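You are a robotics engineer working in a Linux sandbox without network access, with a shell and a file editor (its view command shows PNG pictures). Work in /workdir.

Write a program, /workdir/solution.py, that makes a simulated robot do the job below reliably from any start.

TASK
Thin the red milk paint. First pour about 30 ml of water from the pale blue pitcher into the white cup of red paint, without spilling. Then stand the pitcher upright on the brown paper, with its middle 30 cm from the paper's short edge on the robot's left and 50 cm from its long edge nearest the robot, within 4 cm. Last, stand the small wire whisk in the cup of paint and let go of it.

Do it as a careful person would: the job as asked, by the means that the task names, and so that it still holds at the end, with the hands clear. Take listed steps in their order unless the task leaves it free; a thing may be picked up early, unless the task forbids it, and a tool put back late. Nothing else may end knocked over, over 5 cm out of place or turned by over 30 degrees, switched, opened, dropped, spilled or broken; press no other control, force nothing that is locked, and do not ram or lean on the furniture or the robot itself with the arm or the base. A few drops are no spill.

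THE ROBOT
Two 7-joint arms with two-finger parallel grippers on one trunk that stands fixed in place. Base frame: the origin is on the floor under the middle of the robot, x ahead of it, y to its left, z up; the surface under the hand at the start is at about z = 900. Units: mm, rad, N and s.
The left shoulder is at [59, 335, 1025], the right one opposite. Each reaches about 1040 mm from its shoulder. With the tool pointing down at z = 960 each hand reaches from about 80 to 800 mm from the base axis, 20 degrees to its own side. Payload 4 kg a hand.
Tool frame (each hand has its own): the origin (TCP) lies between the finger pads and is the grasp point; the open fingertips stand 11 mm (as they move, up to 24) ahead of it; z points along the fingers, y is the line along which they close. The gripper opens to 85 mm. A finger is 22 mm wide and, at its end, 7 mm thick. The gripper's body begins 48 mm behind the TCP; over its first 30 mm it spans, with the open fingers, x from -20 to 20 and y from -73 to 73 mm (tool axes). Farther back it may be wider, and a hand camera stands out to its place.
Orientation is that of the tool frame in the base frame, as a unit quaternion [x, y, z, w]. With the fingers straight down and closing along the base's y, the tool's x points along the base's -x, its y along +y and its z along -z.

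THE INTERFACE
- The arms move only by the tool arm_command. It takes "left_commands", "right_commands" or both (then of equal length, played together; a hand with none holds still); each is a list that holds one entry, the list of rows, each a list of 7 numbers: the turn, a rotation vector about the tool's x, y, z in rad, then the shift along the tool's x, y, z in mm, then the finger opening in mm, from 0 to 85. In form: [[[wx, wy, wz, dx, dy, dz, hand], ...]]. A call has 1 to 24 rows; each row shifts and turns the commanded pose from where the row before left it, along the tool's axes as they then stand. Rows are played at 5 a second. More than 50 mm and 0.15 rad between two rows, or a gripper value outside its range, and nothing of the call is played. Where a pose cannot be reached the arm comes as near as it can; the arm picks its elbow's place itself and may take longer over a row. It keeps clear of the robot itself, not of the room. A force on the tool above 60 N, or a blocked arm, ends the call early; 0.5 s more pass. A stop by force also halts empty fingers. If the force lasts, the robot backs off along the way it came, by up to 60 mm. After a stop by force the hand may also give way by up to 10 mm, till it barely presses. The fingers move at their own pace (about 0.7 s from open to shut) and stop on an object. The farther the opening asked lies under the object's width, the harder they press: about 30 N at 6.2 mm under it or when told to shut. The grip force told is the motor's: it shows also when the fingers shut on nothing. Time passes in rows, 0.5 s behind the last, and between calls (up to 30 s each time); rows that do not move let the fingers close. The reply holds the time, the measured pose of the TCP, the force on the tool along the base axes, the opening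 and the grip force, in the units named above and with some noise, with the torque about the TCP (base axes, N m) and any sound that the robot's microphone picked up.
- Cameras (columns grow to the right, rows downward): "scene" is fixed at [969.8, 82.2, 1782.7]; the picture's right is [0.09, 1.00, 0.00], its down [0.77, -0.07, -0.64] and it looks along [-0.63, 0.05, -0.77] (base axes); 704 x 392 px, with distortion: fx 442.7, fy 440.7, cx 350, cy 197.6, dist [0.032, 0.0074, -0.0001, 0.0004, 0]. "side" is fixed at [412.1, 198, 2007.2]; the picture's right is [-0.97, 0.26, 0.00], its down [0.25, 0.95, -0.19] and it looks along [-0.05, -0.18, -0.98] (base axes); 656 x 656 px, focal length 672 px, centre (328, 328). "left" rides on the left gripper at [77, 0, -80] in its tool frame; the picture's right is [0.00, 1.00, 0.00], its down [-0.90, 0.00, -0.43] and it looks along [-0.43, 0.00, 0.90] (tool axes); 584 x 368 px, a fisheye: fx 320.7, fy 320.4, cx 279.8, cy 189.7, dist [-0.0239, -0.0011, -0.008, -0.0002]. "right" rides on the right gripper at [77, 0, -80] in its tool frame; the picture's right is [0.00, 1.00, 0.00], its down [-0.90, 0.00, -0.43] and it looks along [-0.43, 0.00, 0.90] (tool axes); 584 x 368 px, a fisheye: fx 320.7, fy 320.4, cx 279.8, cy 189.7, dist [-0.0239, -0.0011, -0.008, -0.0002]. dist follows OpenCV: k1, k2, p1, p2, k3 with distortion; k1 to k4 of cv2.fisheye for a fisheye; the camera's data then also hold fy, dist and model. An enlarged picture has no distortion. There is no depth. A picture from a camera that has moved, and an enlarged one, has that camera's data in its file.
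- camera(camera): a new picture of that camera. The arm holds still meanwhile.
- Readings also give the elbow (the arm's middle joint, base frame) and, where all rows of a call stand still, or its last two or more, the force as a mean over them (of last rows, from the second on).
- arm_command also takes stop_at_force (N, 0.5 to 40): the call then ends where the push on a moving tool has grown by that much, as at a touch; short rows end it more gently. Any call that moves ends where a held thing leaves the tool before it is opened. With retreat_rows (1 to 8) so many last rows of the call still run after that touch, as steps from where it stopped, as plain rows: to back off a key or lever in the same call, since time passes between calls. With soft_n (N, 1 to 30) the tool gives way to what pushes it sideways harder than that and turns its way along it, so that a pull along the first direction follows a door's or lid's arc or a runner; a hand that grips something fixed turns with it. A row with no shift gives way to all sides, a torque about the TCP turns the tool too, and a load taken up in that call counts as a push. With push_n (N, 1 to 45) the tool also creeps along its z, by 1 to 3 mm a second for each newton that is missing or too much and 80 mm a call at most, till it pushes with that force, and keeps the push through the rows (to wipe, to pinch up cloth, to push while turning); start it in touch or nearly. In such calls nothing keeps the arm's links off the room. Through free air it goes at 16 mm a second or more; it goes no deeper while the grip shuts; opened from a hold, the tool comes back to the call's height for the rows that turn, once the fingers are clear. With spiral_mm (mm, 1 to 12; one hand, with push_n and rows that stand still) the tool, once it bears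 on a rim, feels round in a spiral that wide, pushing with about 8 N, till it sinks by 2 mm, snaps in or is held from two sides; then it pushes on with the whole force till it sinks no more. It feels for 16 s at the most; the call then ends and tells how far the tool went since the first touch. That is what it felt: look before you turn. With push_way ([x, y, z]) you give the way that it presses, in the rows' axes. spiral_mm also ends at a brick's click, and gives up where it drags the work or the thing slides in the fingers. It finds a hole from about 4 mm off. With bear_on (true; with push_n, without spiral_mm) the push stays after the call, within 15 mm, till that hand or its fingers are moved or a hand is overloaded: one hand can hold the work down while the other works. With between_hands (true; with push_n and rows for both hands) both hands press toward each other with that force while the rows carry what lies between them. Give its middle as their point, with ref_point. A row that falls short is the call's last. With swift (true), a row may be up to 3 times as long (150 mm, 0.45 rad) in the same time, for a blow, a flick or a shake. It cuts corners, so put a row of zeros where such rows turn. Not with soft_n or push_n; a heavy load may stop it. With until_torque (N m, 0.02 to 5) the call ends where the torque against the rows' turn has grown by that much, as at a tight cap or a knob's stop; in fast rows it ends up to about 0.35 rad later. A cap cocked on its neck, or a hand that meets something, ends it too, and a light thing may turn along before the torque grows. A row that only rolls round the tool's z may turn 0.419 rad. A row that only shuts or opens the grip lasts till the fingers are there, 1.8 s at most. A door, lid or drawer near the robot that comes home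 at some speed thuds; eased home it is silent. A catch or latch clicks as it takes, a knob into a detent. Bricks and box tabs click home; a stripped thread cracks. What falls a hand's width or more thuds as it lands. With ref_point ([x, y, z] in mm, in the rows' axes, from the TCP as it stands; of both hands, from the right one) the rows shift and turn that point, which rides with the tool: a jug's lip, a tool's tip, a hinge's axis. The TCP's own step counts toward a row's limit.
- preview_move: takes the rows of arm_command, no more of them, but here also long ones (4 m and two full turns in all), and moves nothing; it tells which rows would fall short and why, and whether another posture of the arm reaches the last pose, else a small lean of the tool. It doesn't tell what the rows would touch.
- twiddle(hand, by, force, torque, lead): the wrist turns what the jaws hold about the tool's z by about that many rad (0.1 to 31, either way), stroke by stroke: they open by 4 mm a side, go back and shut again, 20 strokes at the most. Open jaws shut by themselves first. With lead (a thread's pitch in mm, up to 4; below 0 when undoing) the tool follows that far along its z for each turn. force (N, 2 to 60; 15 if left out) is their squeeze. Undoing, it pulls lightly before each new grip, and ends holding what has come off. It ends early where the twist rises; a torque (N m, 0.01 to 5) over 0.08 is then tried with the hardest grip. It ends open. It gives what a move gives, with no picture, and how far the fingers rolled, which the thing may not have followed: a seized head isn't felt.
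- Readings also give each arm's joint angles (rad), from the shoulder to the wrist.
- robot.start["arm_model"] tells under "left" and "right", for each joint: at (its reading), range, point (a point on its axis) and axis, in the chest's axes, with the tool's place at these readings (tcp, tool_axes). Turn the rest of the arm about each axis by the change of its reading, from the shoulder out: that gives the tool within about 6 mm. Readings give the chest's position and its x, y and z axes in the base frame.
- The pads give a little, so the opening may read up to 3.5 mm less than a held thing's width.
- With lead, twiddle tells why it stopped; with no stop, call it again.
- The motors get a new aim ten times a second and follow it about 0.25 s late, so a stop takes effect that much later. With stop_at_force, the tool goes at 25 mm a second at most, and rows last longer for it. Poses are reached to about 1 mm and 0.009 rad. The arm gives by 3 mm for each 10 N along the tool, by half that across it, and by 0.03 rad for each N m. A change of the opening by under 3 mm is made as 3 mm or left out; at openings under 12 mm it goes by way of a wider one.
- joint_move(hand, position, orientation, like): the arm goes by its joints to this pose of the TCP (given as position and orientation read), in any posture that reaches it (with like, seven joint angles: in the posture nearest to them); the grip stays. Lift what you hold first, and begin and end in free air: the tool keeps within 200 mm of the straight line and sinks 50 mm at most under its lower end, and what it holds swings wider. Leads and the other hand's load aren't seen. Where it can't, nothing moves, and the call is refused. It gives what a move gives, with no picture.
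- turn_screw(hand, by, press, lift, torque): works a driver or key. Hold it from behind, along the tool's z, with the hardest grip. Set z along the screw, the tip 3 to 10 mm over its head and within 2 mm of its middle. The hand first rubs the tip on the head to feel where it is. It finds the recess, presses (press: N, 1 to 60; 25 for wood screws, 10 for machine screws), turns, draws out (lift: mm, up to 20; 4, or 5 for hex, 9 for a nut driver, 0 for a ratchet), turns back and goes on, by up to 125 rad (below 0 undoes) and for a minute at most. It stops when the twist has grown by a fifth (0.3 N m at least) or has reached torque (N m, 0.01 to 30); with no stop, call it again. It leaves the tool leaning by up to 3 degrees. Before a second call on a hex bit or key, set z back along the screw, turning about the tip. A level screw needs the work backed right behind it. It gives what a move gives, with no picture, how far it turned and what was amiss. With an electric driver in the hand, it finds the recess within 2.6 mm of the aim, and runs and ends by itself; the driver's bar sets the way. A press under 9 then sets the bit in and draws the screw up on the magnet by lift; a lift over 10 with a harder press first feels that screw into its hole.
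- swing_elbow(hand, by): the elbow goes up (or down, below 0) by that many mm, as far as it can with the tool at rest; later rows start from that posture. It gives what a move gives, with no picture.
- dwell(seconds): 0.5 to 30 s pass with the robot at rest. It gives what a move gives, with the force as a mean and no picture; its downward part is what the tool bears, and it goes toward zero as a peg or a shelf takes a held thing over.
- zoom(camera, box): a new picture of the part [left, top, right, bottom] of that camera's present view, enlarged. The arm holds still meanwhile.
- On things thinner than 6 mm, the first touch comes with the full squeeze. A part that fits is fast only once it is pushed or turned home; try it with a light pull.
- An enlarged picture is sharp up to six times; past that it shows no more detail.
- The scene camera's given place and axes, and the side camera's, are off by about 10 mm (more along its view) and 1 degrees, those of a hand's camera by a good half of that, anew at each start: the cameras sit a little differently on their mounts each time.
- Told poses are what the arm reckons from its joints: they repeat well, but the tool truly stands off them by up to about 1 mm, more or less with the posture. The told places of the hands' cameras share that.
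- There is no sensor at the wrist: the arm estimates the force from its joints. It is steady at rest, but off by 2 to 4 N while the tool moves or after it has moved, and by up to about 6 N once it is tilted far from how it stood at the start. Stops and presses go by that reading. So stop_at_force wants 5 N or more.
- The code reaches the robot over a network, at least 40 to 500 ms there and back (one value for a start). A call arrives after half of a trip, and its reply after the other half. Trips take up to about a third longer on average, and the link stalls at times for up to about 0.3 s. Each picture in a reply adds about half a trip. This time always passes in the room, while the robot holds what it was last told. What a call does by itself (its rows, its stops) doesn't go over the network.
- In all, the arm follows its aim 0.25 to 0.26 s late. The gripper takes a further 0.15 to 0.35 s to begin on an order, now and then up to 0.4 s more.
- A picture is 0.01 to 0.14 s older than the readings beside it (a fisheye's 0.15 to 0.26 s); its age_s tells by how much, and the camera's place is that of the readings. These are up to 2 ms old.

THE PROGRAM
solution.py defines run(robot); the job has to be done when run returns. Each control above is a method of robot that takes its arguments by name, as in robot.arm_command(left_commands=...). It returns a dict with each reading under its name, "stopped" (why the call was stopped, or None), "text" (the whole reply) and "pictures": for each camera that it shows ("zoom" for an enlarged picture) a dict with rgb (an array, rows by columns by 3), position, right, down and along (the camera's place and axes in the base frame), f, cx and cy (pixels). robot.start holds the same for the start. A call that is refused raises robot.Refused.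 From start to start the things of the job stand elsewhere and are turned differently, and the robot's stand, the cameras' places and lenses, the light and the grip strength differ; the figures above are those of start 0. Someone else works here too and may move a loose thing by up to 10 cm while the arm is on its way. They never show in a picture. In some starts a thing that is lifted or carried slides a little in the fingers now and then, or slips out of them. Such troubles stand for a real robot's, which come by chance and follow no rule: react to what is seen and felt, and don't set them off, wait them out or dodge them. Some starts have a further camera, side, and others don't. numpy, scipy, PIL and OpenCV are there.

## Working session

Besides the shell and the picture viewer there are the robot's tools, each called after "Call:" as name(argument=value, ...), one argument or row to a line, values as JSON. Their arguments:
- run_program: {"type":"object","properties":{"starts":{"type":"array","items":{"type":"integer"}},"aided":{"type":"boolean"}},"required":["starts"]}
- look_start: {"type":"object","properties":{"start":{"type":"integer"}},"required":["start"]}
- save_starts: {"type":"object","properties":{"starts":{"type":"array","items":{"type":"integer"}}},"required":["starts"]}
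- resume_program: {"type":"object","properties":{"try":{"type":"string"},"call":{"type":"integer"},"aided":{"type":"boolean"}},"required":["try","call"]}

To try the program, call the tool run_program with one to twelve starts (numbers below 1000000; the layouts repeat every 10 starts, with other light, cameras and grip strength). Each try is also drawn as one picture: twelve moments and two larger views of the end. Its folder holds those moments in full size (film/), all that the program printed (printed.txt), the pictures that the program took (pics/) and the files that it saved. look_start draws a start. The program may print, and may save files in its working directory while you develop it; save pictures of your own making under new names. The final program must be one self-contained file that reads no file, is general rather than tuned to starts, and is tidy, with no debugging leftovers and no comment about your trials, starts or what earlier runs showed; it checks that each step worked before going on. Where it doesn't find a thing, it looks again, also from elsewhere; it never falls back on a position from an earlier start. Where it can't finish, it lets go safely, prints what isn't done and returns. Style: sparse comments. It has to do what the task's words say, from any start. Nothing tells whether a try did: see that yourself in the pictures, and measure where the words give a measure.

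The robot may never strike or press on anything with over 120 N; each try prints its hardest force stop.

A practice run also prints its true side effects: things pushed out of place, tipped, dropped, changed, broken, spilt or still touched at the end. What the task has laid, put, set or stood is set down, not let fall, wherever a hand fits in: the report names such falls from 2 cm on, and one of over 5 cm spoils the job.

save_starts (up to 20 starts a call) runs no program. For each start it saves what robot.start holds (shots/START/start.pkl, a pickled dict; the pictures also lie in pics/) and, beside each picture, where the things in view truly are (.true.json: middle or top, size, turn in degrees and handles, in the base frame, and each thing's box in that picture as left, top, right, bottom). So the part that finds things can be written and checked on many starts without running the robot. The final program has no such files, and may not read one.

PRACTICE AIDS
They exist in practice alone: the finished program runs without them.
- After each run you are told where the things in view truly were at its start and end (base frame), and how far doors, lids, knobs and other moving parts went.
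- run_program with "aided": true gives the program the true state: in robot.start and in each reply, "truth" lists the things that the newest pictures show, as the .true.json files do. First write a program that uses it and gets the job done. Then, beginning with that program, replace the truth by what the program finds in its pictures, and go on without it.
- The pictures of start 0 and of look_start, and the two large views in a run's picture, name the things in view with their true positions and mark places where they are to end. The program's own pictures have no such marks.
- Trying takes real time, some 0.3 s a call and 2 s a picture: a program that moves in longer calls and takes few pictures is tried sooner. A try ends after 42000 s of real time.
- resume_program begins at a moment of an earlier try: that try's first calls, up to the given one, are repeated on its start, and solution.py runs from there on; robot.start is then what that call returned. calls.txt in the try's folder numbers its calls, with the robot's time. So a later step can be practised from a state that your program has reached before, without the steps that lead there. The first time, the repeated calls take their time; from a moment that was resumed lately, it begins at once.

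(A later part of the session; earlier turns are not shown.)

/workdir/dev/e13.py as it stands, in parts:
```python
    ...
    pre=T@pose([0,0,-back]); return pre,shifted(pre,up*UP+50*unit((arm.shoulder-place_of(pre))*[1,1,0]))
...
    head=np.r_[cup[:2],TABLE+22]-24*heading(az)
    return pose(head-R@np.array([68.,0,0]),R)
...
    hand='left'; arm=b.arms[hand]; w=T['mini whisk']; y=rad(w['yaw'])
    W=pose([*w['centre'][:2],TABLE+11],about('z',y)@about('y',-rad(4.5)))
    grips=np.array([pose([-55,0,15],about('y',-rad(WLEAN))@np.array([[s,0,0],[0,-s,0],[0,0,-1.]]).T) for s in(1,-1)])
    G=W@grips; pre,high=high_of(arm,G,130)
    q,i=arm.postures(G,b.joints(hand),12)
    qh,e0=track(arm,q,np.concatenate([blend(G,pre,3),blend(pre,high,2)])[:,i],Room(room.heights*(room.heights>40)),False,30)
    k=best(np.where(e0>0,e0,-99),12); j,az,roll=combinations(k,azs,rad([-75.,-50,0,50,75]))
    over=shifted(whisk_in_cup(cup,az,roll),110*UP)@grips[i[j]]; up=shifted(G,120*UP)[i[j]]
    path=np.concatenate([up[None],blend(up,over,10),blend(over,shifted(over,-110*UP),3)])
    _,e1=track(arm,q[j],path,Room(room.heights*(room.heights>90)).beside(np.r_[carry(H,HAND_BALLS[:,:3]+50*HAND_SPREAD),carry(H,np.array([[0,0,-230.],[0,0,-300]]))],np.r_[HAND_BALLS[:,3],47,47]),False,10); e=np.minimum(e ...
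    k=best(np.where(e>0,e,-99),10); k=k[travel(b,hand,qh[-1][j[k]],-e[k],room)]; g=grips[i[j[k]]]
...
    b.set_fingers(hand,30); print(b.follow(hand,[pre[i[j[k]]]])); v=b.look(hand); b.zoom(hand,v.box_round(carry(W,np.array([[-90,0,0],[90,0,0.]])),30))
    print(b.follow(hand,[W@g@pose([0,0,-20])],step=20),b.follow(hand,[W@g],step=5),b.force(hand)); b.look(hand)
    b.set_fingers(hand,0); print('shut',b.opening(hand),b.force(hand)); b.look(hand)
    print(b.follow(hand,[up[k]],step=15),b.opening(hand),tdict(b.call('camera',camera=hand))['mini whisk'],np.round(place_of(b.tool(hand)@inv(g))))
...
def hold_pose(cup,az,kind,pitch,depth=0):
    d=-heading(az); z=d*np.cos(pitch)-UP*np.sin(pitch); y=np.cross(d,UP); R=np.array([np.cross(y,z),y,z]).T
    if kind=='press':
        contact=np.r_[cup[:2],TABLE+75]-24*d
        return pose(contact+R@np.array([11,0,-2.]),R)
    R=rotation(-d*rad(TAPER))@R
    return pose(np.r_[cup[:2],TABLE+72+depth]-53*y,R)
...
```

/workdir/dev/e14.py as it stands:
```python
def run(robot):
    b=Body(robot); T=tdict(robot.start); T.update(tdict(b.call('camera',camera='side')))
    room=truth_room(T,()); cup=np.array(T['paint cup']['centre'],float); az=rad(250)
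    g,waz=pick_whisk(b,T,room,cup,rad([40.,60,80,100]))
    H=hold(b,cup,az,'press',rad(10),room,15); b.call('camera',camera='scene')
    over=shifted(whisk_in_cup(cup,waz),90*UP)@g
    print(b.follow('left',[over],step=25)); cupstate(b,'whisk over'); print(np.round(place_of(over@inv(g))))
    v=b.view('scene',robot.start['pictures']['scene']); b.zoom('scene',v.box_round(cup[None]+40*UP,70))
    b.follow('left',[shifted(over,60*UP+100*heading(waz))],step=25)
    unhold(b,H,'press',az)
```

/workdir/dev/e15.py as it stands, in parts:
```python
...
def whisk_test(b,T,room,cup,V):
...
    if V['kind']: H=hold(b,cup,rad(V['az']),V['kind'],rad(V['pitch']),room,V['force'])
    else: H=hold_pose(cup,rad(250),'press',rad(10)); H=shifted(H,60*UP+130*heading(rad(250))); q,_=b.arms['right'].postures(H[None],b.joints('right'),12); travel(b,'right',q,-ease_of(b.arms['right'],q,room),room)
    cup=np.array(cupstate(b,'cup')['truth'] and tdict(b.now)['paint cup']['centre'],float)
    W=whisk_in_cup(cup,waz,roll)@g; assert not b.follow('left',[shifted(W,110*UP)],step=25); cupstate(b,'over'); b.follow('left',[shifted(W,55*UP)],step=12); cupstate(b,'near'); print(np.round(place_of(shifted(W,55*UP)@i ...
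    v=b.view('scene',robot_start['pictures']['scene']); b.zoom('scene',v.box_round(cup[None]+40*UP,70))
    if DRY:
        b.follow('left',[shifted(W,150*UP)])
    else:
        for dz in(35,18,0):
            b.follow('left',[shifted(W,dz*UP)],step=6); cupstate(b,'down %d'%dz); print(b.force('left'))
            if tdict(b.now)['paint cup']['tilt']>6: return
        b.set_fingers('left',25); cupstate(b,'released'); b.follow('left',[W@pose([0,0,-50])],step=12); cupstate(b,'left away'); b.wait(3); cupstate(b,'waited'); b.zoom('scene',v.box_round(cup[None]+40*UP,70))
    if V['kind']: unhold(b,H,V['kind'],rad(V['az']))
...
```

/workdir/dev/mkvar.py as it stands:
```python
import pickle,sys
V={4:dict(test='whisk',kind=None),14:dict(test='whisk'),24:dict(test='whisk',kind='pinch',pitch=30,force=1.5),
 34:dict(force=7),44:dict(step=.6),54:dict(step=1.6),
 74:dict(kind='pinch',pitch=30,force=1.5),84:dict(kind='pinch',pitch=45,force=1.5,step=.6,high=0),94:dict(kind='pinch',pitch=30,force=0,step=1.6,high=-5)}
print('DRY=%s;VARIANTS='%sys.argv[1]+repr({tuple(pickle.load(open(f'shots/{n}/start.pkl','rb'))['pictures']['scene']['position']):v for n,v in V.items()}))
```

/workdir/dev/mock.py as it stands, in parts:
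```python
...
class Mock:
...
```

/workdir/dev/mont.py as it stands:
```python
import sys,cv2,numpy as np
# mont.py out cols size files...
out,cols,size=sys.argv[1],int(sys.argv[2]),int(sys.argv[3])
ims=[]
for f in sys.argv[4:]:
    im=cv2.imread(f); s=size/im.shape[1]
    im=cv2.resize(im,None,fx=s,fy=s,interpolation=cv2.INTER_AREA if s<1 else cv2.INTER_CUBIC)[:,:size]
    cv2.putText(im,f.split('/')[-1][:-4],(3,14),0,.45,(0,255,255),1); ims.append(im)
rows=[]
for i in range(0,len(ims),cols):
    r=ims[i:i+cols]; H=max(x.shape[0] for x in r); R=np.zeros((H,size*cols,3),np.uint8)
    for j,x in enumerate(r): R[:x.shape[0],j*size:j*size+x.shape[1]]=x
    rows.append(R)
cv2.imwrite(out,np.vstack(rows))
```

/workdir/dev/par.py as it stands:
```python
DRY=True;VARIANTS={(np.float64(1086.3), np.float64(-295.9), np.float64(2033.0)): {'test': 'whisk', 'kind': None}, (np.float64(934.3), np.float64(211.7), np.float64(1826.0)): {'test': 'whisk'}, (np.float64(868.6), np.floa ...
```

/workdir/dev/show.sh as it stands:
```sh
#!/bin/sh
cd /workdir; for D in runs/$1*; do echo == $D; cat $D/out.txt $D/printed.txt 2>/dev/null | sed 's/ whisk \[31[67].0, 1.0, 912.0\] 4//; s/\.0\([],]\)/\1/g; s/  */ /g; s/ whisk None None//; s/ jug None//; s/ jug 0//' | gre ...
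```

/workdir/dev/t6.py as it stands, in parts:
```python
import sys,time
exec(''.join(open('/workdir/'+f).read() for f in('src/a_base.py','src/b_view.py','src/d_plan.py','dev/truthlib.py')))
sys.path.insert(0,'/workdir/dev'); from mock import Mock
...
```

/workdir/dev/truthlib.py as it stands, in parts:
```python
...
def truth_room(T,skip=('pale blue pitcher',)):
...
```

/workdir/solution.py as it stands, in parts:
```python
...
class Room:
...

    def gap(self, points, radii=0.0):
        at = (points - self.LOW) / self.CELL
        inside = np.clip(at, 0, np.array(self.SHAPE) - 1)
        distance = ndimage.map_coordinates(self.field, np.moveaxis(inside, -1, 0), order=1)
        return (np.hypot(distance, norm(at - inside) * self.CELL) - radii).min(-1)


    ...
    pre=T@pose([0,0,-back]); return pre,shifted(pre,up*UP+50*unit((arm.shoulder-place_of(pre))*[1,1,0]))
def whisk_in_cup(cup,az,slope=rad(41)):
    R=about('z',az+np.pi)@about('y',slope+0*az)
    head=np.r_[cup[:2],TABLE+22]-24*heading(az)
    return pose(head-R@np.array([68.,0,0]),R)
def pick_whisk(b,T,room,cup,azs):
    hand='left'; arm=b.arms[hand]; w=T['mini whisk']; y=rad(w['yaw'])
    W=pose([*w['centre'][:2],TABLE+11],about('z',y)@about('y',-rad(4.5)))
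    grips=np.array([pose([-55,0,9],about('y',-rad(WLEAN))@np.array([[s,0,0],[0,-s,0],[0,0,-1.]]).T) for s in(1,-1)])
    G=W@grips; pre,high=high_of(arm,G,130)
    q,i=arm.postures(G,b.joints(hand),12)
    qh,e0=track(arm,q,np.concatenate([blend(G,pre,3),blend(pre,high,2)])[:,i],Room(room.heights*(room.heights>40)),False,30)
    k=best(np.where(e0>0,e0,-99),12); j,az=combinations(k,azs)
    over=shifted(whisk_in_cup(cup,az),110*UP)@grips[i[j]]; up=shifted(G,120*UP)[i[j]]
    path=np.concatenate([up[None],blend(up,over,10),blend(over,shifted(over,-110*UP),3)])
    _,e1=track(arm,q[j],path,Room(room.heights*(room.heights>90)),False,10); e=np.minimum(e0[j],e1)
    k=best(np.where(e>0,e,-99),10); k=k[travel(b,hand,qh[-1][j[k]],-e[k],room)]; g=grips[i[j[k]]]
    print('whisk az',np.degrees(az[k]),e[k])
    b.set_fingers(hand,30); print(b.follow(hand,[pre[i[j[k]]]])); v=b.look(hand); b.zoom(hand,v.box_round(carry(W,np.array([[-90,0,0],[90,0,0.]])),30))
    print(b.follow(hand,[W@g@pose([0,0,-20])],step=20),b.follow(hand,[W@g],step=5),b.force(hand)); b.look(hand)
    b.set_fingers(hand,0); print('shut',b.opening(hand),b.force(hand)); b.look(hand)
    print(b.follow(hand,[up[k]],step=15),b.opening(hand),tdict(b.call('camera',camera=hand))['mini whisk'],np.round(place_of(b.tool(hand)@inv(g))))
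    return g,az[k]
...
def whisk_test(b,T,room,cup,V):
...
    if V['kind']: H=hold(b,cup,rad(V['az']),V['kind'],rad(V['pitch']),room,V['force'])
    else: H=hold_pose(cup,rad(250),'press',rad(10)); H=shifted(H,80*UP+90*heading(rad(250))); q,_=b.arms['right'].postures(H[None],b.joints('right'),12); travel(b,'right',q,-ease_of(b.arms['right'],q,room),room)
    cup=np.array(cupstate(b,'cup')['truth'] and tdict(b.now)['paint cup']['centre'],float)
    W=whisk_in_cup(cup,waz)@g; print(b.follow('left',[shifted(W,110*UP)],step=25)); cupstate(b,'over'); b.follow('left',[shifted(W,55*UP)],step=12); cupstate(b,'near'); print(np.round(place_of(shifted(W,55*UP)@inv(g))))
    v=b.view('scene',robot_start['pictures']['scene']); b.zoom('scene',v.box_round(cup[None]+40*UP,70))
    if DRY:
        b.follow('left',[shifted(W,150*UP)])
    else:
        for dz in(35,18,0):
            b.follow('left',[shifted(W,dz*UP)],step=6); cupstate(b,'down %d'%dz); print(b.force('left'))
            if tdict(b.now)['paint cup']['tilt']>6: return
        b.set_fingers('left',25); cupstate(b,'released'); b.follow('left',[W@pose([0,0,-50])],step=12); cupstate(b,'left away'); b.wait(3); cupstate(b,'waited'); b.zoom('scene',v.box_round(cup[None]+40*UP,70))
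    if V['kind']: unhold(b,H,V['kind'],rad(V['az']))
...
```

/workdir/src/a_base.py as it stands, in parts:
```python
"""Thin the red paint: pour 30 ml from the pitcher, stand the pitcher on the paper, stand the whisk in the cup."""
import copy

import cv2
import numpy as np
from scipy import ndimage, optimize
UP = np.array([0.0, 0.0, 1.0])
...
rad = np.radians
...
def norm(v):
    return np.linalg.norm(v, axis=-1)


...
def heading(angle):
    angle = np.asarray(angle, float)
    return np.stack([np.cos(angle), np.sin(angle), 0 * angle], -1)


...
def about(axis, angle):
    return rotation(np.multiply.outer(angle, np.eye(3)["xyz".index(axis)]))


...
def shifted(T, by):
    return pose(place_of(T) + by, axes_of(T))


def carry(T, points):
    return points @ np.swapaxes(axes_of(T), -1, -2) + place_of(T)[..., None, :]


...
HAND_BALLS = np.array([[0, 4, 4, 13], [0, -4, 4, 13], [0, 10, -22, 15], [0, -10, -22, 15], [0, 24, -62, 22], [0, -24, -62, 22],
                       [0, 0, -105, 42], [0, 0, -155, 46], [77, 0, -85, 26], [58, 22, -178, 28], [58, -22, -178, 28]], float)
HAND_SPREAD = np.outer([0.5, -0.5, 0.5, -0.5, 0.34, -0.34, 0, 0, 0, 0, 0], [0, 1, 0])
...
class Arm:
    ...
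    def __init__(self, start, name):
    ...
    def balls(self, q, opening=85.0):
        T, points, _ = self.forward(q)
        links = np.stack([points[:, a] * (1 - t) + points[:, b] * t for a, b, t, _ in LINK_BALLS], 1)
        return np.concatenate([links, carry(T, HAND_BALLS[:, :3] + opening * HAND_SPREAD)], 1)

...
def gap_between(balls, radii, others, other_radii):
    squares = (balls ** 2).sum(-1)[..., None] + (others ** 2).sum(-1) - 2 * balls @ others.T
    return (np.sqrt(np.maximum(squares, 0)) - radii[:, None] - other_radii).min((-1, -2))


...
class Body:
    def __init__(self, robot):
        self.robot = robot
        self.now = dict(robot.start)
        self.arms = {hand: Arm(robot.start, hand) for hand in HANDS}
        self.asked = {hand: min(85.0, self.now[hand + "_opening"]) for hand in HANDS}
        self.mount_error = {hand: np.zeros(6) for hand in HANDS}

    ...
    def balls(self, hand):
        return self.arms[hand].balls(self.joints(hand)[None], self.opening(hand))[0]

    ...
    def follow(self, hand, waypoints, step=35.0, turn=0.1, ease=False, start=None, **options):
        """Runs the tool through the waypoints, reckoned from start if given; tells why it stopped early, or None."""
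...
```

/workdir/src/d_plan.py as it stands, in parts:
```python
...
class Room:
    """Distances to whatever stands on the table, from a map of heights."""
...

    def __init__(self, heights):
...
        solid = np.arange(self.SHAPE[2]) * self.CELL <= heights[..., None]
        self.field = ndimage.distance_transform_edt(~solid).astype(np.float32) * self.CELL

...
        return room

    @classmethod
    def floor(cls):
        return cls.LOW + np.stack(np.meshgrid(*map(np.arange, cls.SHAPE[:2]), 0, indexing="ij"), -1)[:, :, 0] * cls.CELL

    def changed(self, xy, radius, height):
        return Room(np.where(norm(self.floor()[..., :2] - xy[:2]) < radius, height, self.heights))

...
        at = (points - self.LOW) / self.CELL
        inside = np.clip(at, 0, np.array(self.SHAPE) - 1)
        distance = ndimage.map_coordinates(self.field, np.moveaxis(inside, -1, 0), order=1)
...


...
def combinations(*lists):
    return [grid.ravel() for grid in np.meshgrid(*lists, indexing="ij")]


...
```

Call:
run_program(
  starts=[14,24],
  aided=true,
)

```text
start 14: the program ran to its end; ended at 69 s after 57 calls; force stops 0; side effects: whisk is still touched; picture: runs/024_start14/film.png
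truly, at the start (base frame, mm): pale blue pitcher middle [568.0, 288.0, 978.0], turned 160.0 degrees; paint cup middle [498.0, -144.0, 938.0], turned 154.0 degrees; papered table top top [540.0, -300.0, 900.0], turned -90.0 degrees; mini whisk middle [316.0, 1.0, 912.0], turned -6.0 degrees; white mixing cup middle [280.0, 595.0, 938.0], turned -90.0 degrees; bottle cap middle [326.0, 323.0, 1030.0], turned -28.0 degrees; kitchen scale tare button middle [238.0, 729.0, 919.0], slid to -0.0 (shut 0.0, open 2.0); powder spoon middle [475.0, 700.0, 909.0], turned -87.0 degrees; kitchen scale middle [320.0, 790.0, 909.0], turned -86.0 degrees; bonding agent bottle middle [326.0, 323.0, 967.0], turned -28.0 degrees; two-inch paint brush middle [405.0, 57.0, 907.0], turned 4.0 degrees; kraft paper sheet middle [534.0, -316.0, 900.0], its own corners [[172.0, 411.0, 900.0], [165.0, -1039.0, 900.0], [887.0, -1044.0, 900.0], [888.0, 435.0, 900.0]], 100% lying open; yellow mixing cup middle [580.0, 600.0, 938.0], turned -90.0 degrees; half-painted board middle [504.0, -424.0, 910.0], turned -21.0 degrees; used measuring scoop middle [356.0, 231.0, 918.0], turned -90.0 degrees; mixer switch middle [424.0, 922.0, 933.0], slid to 0.0 (shut 0.0, open 12.0)
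truly, at the end (base frame, mm): pale blue pitcher middle [567.0, 287.0, 978.0], turned 160.0 degrees; paint cup middle [497.0, -143.0, 938.0], turned 153.0 degrees; papered table top top [540.0, -300.0, 900.0], turned -90.0 degrees; mini whisk middle [530.0, -145.0, 1111.0], turned 180.0 degrees; kraft paper sheet middle [534.0, -317.0, 900.0], its own corners [[171.0, 408.0, 900.0], [166.0, -1040.0, 900.0], [888.0, -1044.0, 900.0], [887.0, 435.0, 900.0]], 100% lying open; half-painted board middle [504.0, -425.0, 910.0], turned -21.0 degrees; two-inch paint brush middle [405.0, 55.0, 907.0], turned 4.0 degrees
truly, parts that move: kitchen scale tare button slides from 0 (shut) to 2 (open) mm: -0 at the start, -0 to -0 on the way, -0 at the end; mixer switch slides from 0 (shut) to 12 (open) mm: 0 at the start, 0 to 0 on the way, 0 at the end

start 24: the program ran to its end; ended at 41 s after 32 calls; force stops 0; side effects: paint cup was pushed out of place; paint cup is still touched; whisk is still touched; picture: runs/024_start24/film.png
truly, at the start (base frame, mm): pale blue pitcher middle [568.0, 288.0, 978.0], turned 160.0 degrees; paint cup middle [498.0, -144.0, 938.0], turned 154.0 degrees; papered table top top [540.0, -300.0, 900.0], turned -90.0 degrees; mini whisk middle [316.0, 1.0, 912.0], turned -6.0 degrees; white mixing cup middle [280.0, 595.0, 938.0], turned -90.0 degrees; bottle cap middle [326.0, 323.0, 1030.0], turned -28.0 degrees; kitchen scale tare button middle [238.0, 729.0, 919.0], slid to -0.0 (shut 0.0, open 2.0); powder spoon middle [475.0, 700.0, 909.0], turned -87.0 degrees; two-inch paint brush middle [405.0, 57.0, 907.0], turned 4.0 degrees; kitchen scale middle [320.0, 790.0, 909.0], turned -86.0 degrees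; bonding agent bottle middle [326.0, 323.0, 967.0], turned -28.0 degrees; yellow mixing cup middle [580.0, 600.0, 938.0], turned -90.0 degrees; kraft paper sheet middle [534.0, -316.0, 900.0], its own corners [[172.0, 411.0, 900.0], [165.0, -1039.0, 900.0], [887.0, -1044.0, 900.0], [888.0, 435.0, 900.0]], 100% lying open; half-painted board middle [504.0, -425.0, 910.0], turned -21.0 degrees; used measuring scoop middle [356.0, 231.0, 918.0], turned -90.0 degrees; mixer switch middle [424.0, 922.0, 933.0], slid to 0.0 (shut 0.0, open 12.0)
truly, at the end (base frame, mm): pale blue pitcher middle [568.0, 287.0, 978.0], turned 160.0 degrees; paint cup middle [550.0, -183.0, 949.0], turned 141.0 degrees; papered table top top [540.0, -300.0, 900.0], turned -90.0 degrees; mini whisk middle [516.0, -181.0, 1080.0], turned -147.0 degrees; kraft paper sheet middle [534.0, -317.0, 900.0], its own corners [[171.0, 408.0, 900.0], [167.0, -1040.0, 900.0], [889.0, -1045.0, 900.0], [887.0, 435.0, 900.0]], 100% lying open; two-inch paint brush middle [405.0, 55.0, 907.0], turned 4.0 degrees; half-painted board middle [505.0, -425.0, 910.0], turned -21.0 degrees; used measuring scoop middle [356.0, 229.0, 918.0], turned -90.0 degrees
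truly, parts that move: kitchen scale tare button slides from 0 (shut) to 2 (open) mm: -0 at the start, -0 to -0 on the way, -0 at the end; mixer switch slides from 0 (shut) to 12 (open) mm: 0 at the start, 0 to 0 on the way, 0 at the end
```

```bash
cd /workdir; dev/show.sh 024 200; D=runs/024_start24; python3 dev/mont.py dev/m.png 3 480 $(ls $D/pics/*.png | tail -n +6 | grep -v right | head -6) $(ls $D/pics/*right.png | sed -n '3p;6p;7p')
```

```text
== runs/024_start14
{'test': 'whisk', 'kind': 'press', 'az': 250, 'pitch': 8, 'force': 15, 'step': 1, 'fwd': 12, 'high': 8, 'release': [3.5, 12]}
whisk az 0.0 1.0
None None [-3.5 1.3 16.4]
shut 10.0 [-1.1 9.5 21.4]
None 10.0 {'name': 'mini whisk', 'centre': [316, -2, 1012], 'size': [173, 33, 32], 'yaw': -6, 'tilt': 4, 'foot_top_z': [989, 1034]} [ 3.160e+02 -1.000e+00 1.021e+03]
over 25.1 cup [498, -144, 938] 0 154.0 F [-0.4 -0.9 1.6] 85.1 whisk [316, -2, 1011] 4
 0 [ 0.7 -0.6 1.9] [-0.7 -1.3 2.8]
 1 [ 0.7 -0.2 1.1] [-1.2 -0.7 4.7]
 2 [ 0.7 -0. 0.7] [-0.4 -1.2 7.2]
 3 [0.6 0.1 0.5] [ 0.2 -1.8 9.6]
 4 [0.7 0.4 0.5] [ 0.7 -1. 15. ]
 5 [0.7 0.4 0.3] [-0.2 -0.7 19. ]
held 34.4 cup [499, -144, 938] 0 154.0 F [-0.2 -0.7 19. ] 85.1 whisk [316, -2, 1012] 4
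cup 34.4 cup [499, -144, 938] 0 154.0 F [-0.2 -0.7 19. ] 85.1 whisk [316, -2, 1012] 4
over 43.0 cup [499, -144, 938] 0 154.0 F [-0.6 -0.8 17.4] 85.1 whisk [530, -145, 1073] 39
near 45.2 cup [499, -144, 938] 0 154.0 F [-0.6 -0.7 17.5] 85.1 whisk [530, -145, 1017] 39
[ 526. -144. 1022.]
before 85.1 48.4:499,-144,938/0/154
eased 85.1 52.8:497,-143,938/0/153 54.2:497,-143,938/0/153 55.6:497,-143,938/0/153 57.0:497,-143,938/0/153 58.3:497,-143,938/0/153 59.7:497,-143,938/0/153
lifted 85.1 63.5:497,-143,938/0/153 64.9:497,-143,938/0/153 66.3:497,-143,938/0/153
away 68.5 cup [497, -143, 938] 0 153.0 F [-0.5 -1. 1.9] 85.1 whisk [530, -145, 1112] 39
real minutes 2.574590484301249
== runs/024_start24
{'test': 'whisk', 'kind': 'pinch', 'az': 250, 'pitch': 30, 'force': 1.5, 'step': 1, 'fwd': 12, 'high': 8, 'release': [3.5, 12]}
whisk az 0.0 1.0
None None [-1.9 0.9 17.6]
shut 9.9 [-0.8 10.1 22.5]
None 9.9 {'name': 'mini whisk', 'centre': [317, -2, 1014], 'size': [173, 33, 32], 'yaw': -6, 'tilt': 4, 'foot_top_z': [991, 1037]} [ 316. -2. 1022.]
over 23.4 cup [498, -145, 938] 0 154.0 F [-0.7 -0.9 1.1] 26.0 whisk [317, -2, 1013] 4
shut 27.2 cup [497, -146, 938] 0 153.0 F [2.1 0. 3.2] 9.9 whisk [317, -2, 1013] 4
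held 28.2 cup [497, -146, 938] 0 153.0 F [1.9 0.4 5.5] 9.9 whisk [317, -2, 1013] 4
cup 28.2 cup [497, -146, 938] 0 153.0 F [1.9 0.4 5.5] 9.9 whisk [317, -2, 1013] 4
stopped in row 7 (right hand): the arm was blocked; the commanded pose is now the measured one
over 35.9 cup [544, -172, 945] 10 149.0 F [-2. 4.2 -1.2] 9.6 whisk [508, -170, 1073] 24
near 37.7 cup [548, -182, 943] 8 145.0 F [ 7. 1.4 -9. ] 9.1 whisk [516, -174, 1064] 21
[ 524. -146. 1022.]
before 40.5:550,-183,949/13/141
real minutes 3.172987389564514
```

View /workdir/dev/m.png

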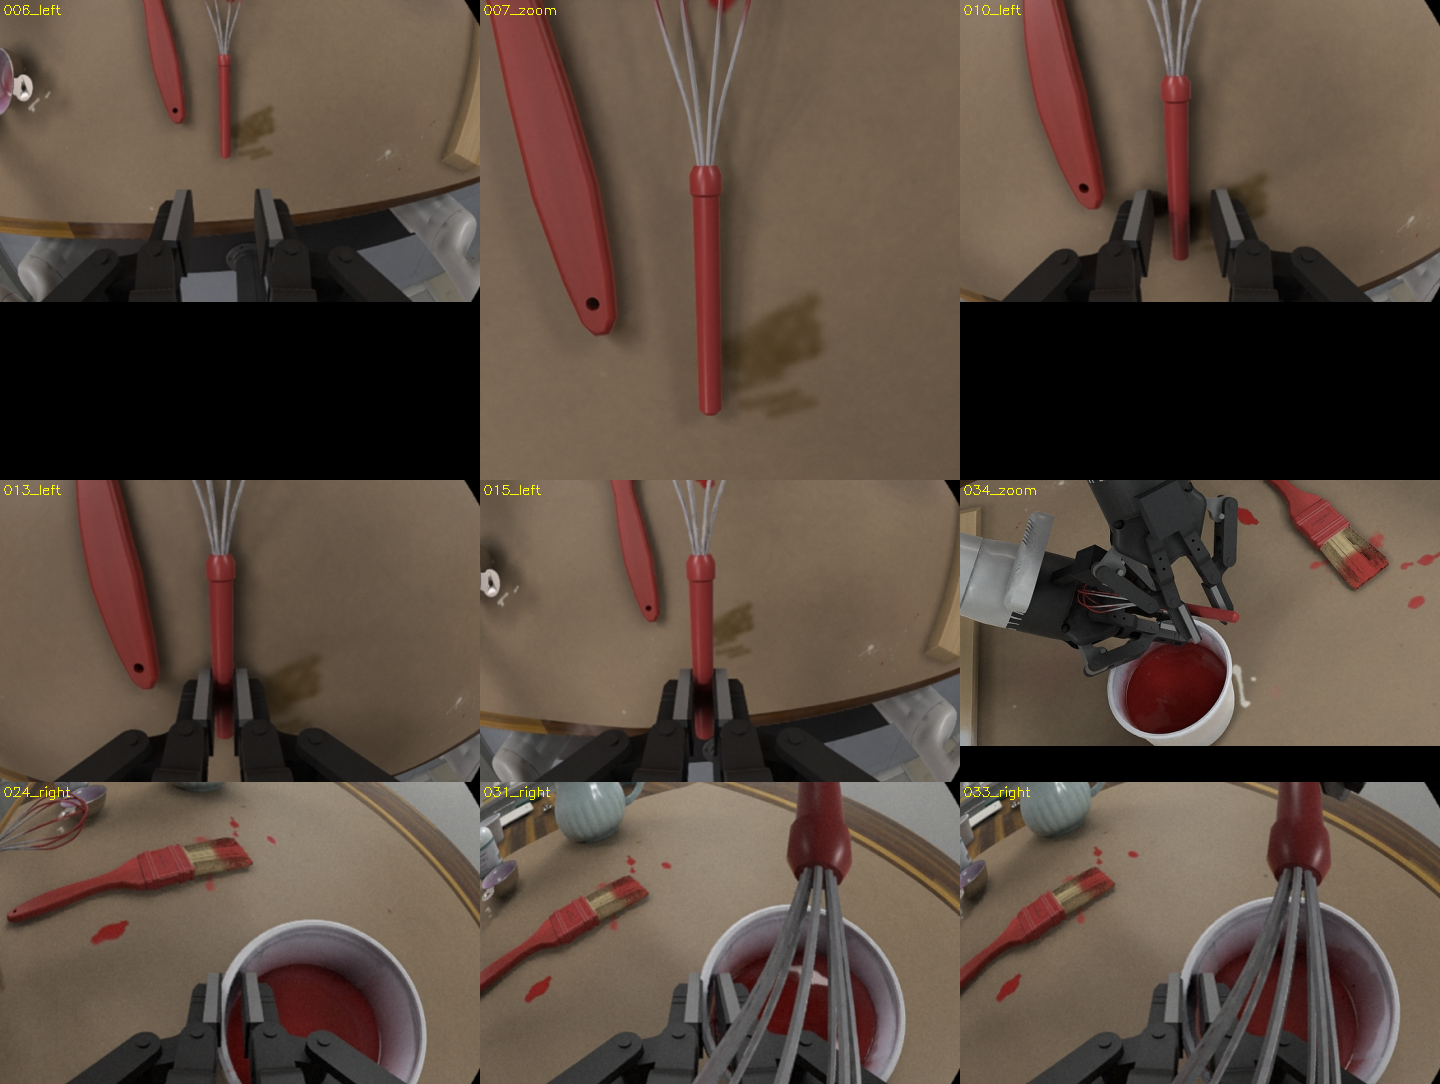

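```bash
cd /workdir && python3 - <<'EOF'
s=open('src/d_plan.py').read()
a=s.index('    def __init__(self, heights):'); b=s.index('    @classmethod')
s=s[:a]+'''    def __init__(self, heights):
        self.heights, self.balls, self.radii = heights, np.array([[0, 0, -9e3]]), np.zeros(1)
        solid = np.arange(self.SHAPE[2]) * self.CELL <= heights[..., None]
        self.field = ndimage.distance_transform_edt(~solid).astype(np.float32) * self.CELL

    def beside(self, balls, radii):
        """The same room with these balls in it."""
        room = copy.copy(self)
        room.balls = np.concatenate([self.balls, balls.reshape(-1, 3)])
        room.radii = np.r_[self.radii, np.broadcast_to(radii, balls.shape[:-1]).ravel()]
        return room

'''+s[b:]
s=s.replace("        return (np.hypot(distance, norm(at - inside) * self.CELL) - radii).min(-1)","        standing = (np.hypot(distance, norm(at - inside) * self.CELL) - radii).min(-1)\n        return np.minimum(standing, gap_between(points, radii, self.balls, self.radii))").replace("def gap(self, points, radii=0.0):","def gap(self, points, radii):")
open('src/d_plan.py','w').write(s)
s=open('src/a_base.py').read().replace('import cv2\n','import copy\n\nimport cv2\n'); open('src/a_base.py','w').write(s)
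s=open('dev/e13.py').read()
s=s.replace("def whisk_in_cup(cup,az,slope=rad(41)):\n    R=about('z',az+np.pi)@about('y',slope+0*az)","def whisk_in_cup(cup,az,roll,slope=rad(41)):\n    R=about('z',az+np.pi)@about('y',slope+0*az)@about('x',roll)")
s=s.replace("def pick_whisk(b,T,room,cup,azs):","def pick_whisk(b,T,room,cup,azs,H):").replace("[-55,0,9]","[-55,0,15]")
s=s.replace("j,az=combinations(k,azs)","j,az,roll=combinations(k,azs,rad([-75.,-50,0,50,75]))").replace("whisk_in_cup(cup,az),110","whisk_in_cup(cup,az,roll),110")
s=s.replace("Room(room.heights*(room.heights>90)),False,10)","Room(room.heights*(room.heights>90)).beside(np.r_[carry(H,HAND_BALLS[:,:3]+50*HAND_SPREAD),carry(H,np.array([[0,0,-230.],[0,0,-300]]))],np.r_[HAND_BALLS[:,3],47,47]),False,10)")
s=s.replace("print('whisk az',np.degrees(az[k]),e[k])","print('whisk az',np.degrees(az[k]),np.degrees(roll[k]),e[k])").replace("return g,az[k]","return g,az[k],roll[k]")
open('dev/e13.py','w').write(s)
s=open('dev/e15.py').read()
s=s.replace("g,waz=pick_whisk(b,T,room,cup,rad([330.,345,0,15]))","g,waz,roll=pick_whisk(b,T,room,cup,rad(np.arange(0,360,20.)),hold_pose(cup,rad(V['az']),V['kind'] or 'press',rad(V['pitch'])))").replace("whisk_in_cup(cup,waz)","whisk_in_cup(cup,waz,roll)")
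s=s.replace("print(b.follow('left',[shifted(W,110*UP)],step=25));","assert not b.follow('left',[shifted(W,110*UP)],step=25);").replace("H=shifted(H,80*UP+90*heading(rad(250)))","H=shifted(H,60*UP+130*heading(rad(250)))")
open('dev/e15.py','w').write(s)
EOF
cat > dev/t7.py <<'EOF'
import sys,time
exec(''.join(open('/workdir/'+f).read() for f in('src/a_base.py','src/b_view.py','src/d_plan.py','dev/truthlib.py','dev/e9lib.py','dev/e13.py')))
sys.path.insert(0,'/workdir/dev'); from mock import Mock
for kind,p in(('press',8),('pinch',30)):
    m=Mock(4); b=Body(m); T=m.T; room=truth_room(T,()); cup=np.array(T['paint cup']['centre'],float)
    try: pick_whisk(b,T,room,cup,rad(np.arange(0,360,20.)),hold_pose(cup,rad(250),kind,rad(p)))
    except AttributeError as e: print(e)
EOF
python3 dev/t7.py; python3 dev/mkvar.py False > dev/par.py && dev/mk.sh src/a_base.py src/b_view.py src/d_plan.py dev/truthlib.py dev/e9lib.py dev/e13.py dev/par.py dev/e15.py
```

```text
whisk az 180.0 -50.0 1.0
'Mock' object has no attribute 'arm_command'
whisk az 320.0 50.0 0.8862446222857588
'Mock' object has no attribute 'arm_command'
ok
```

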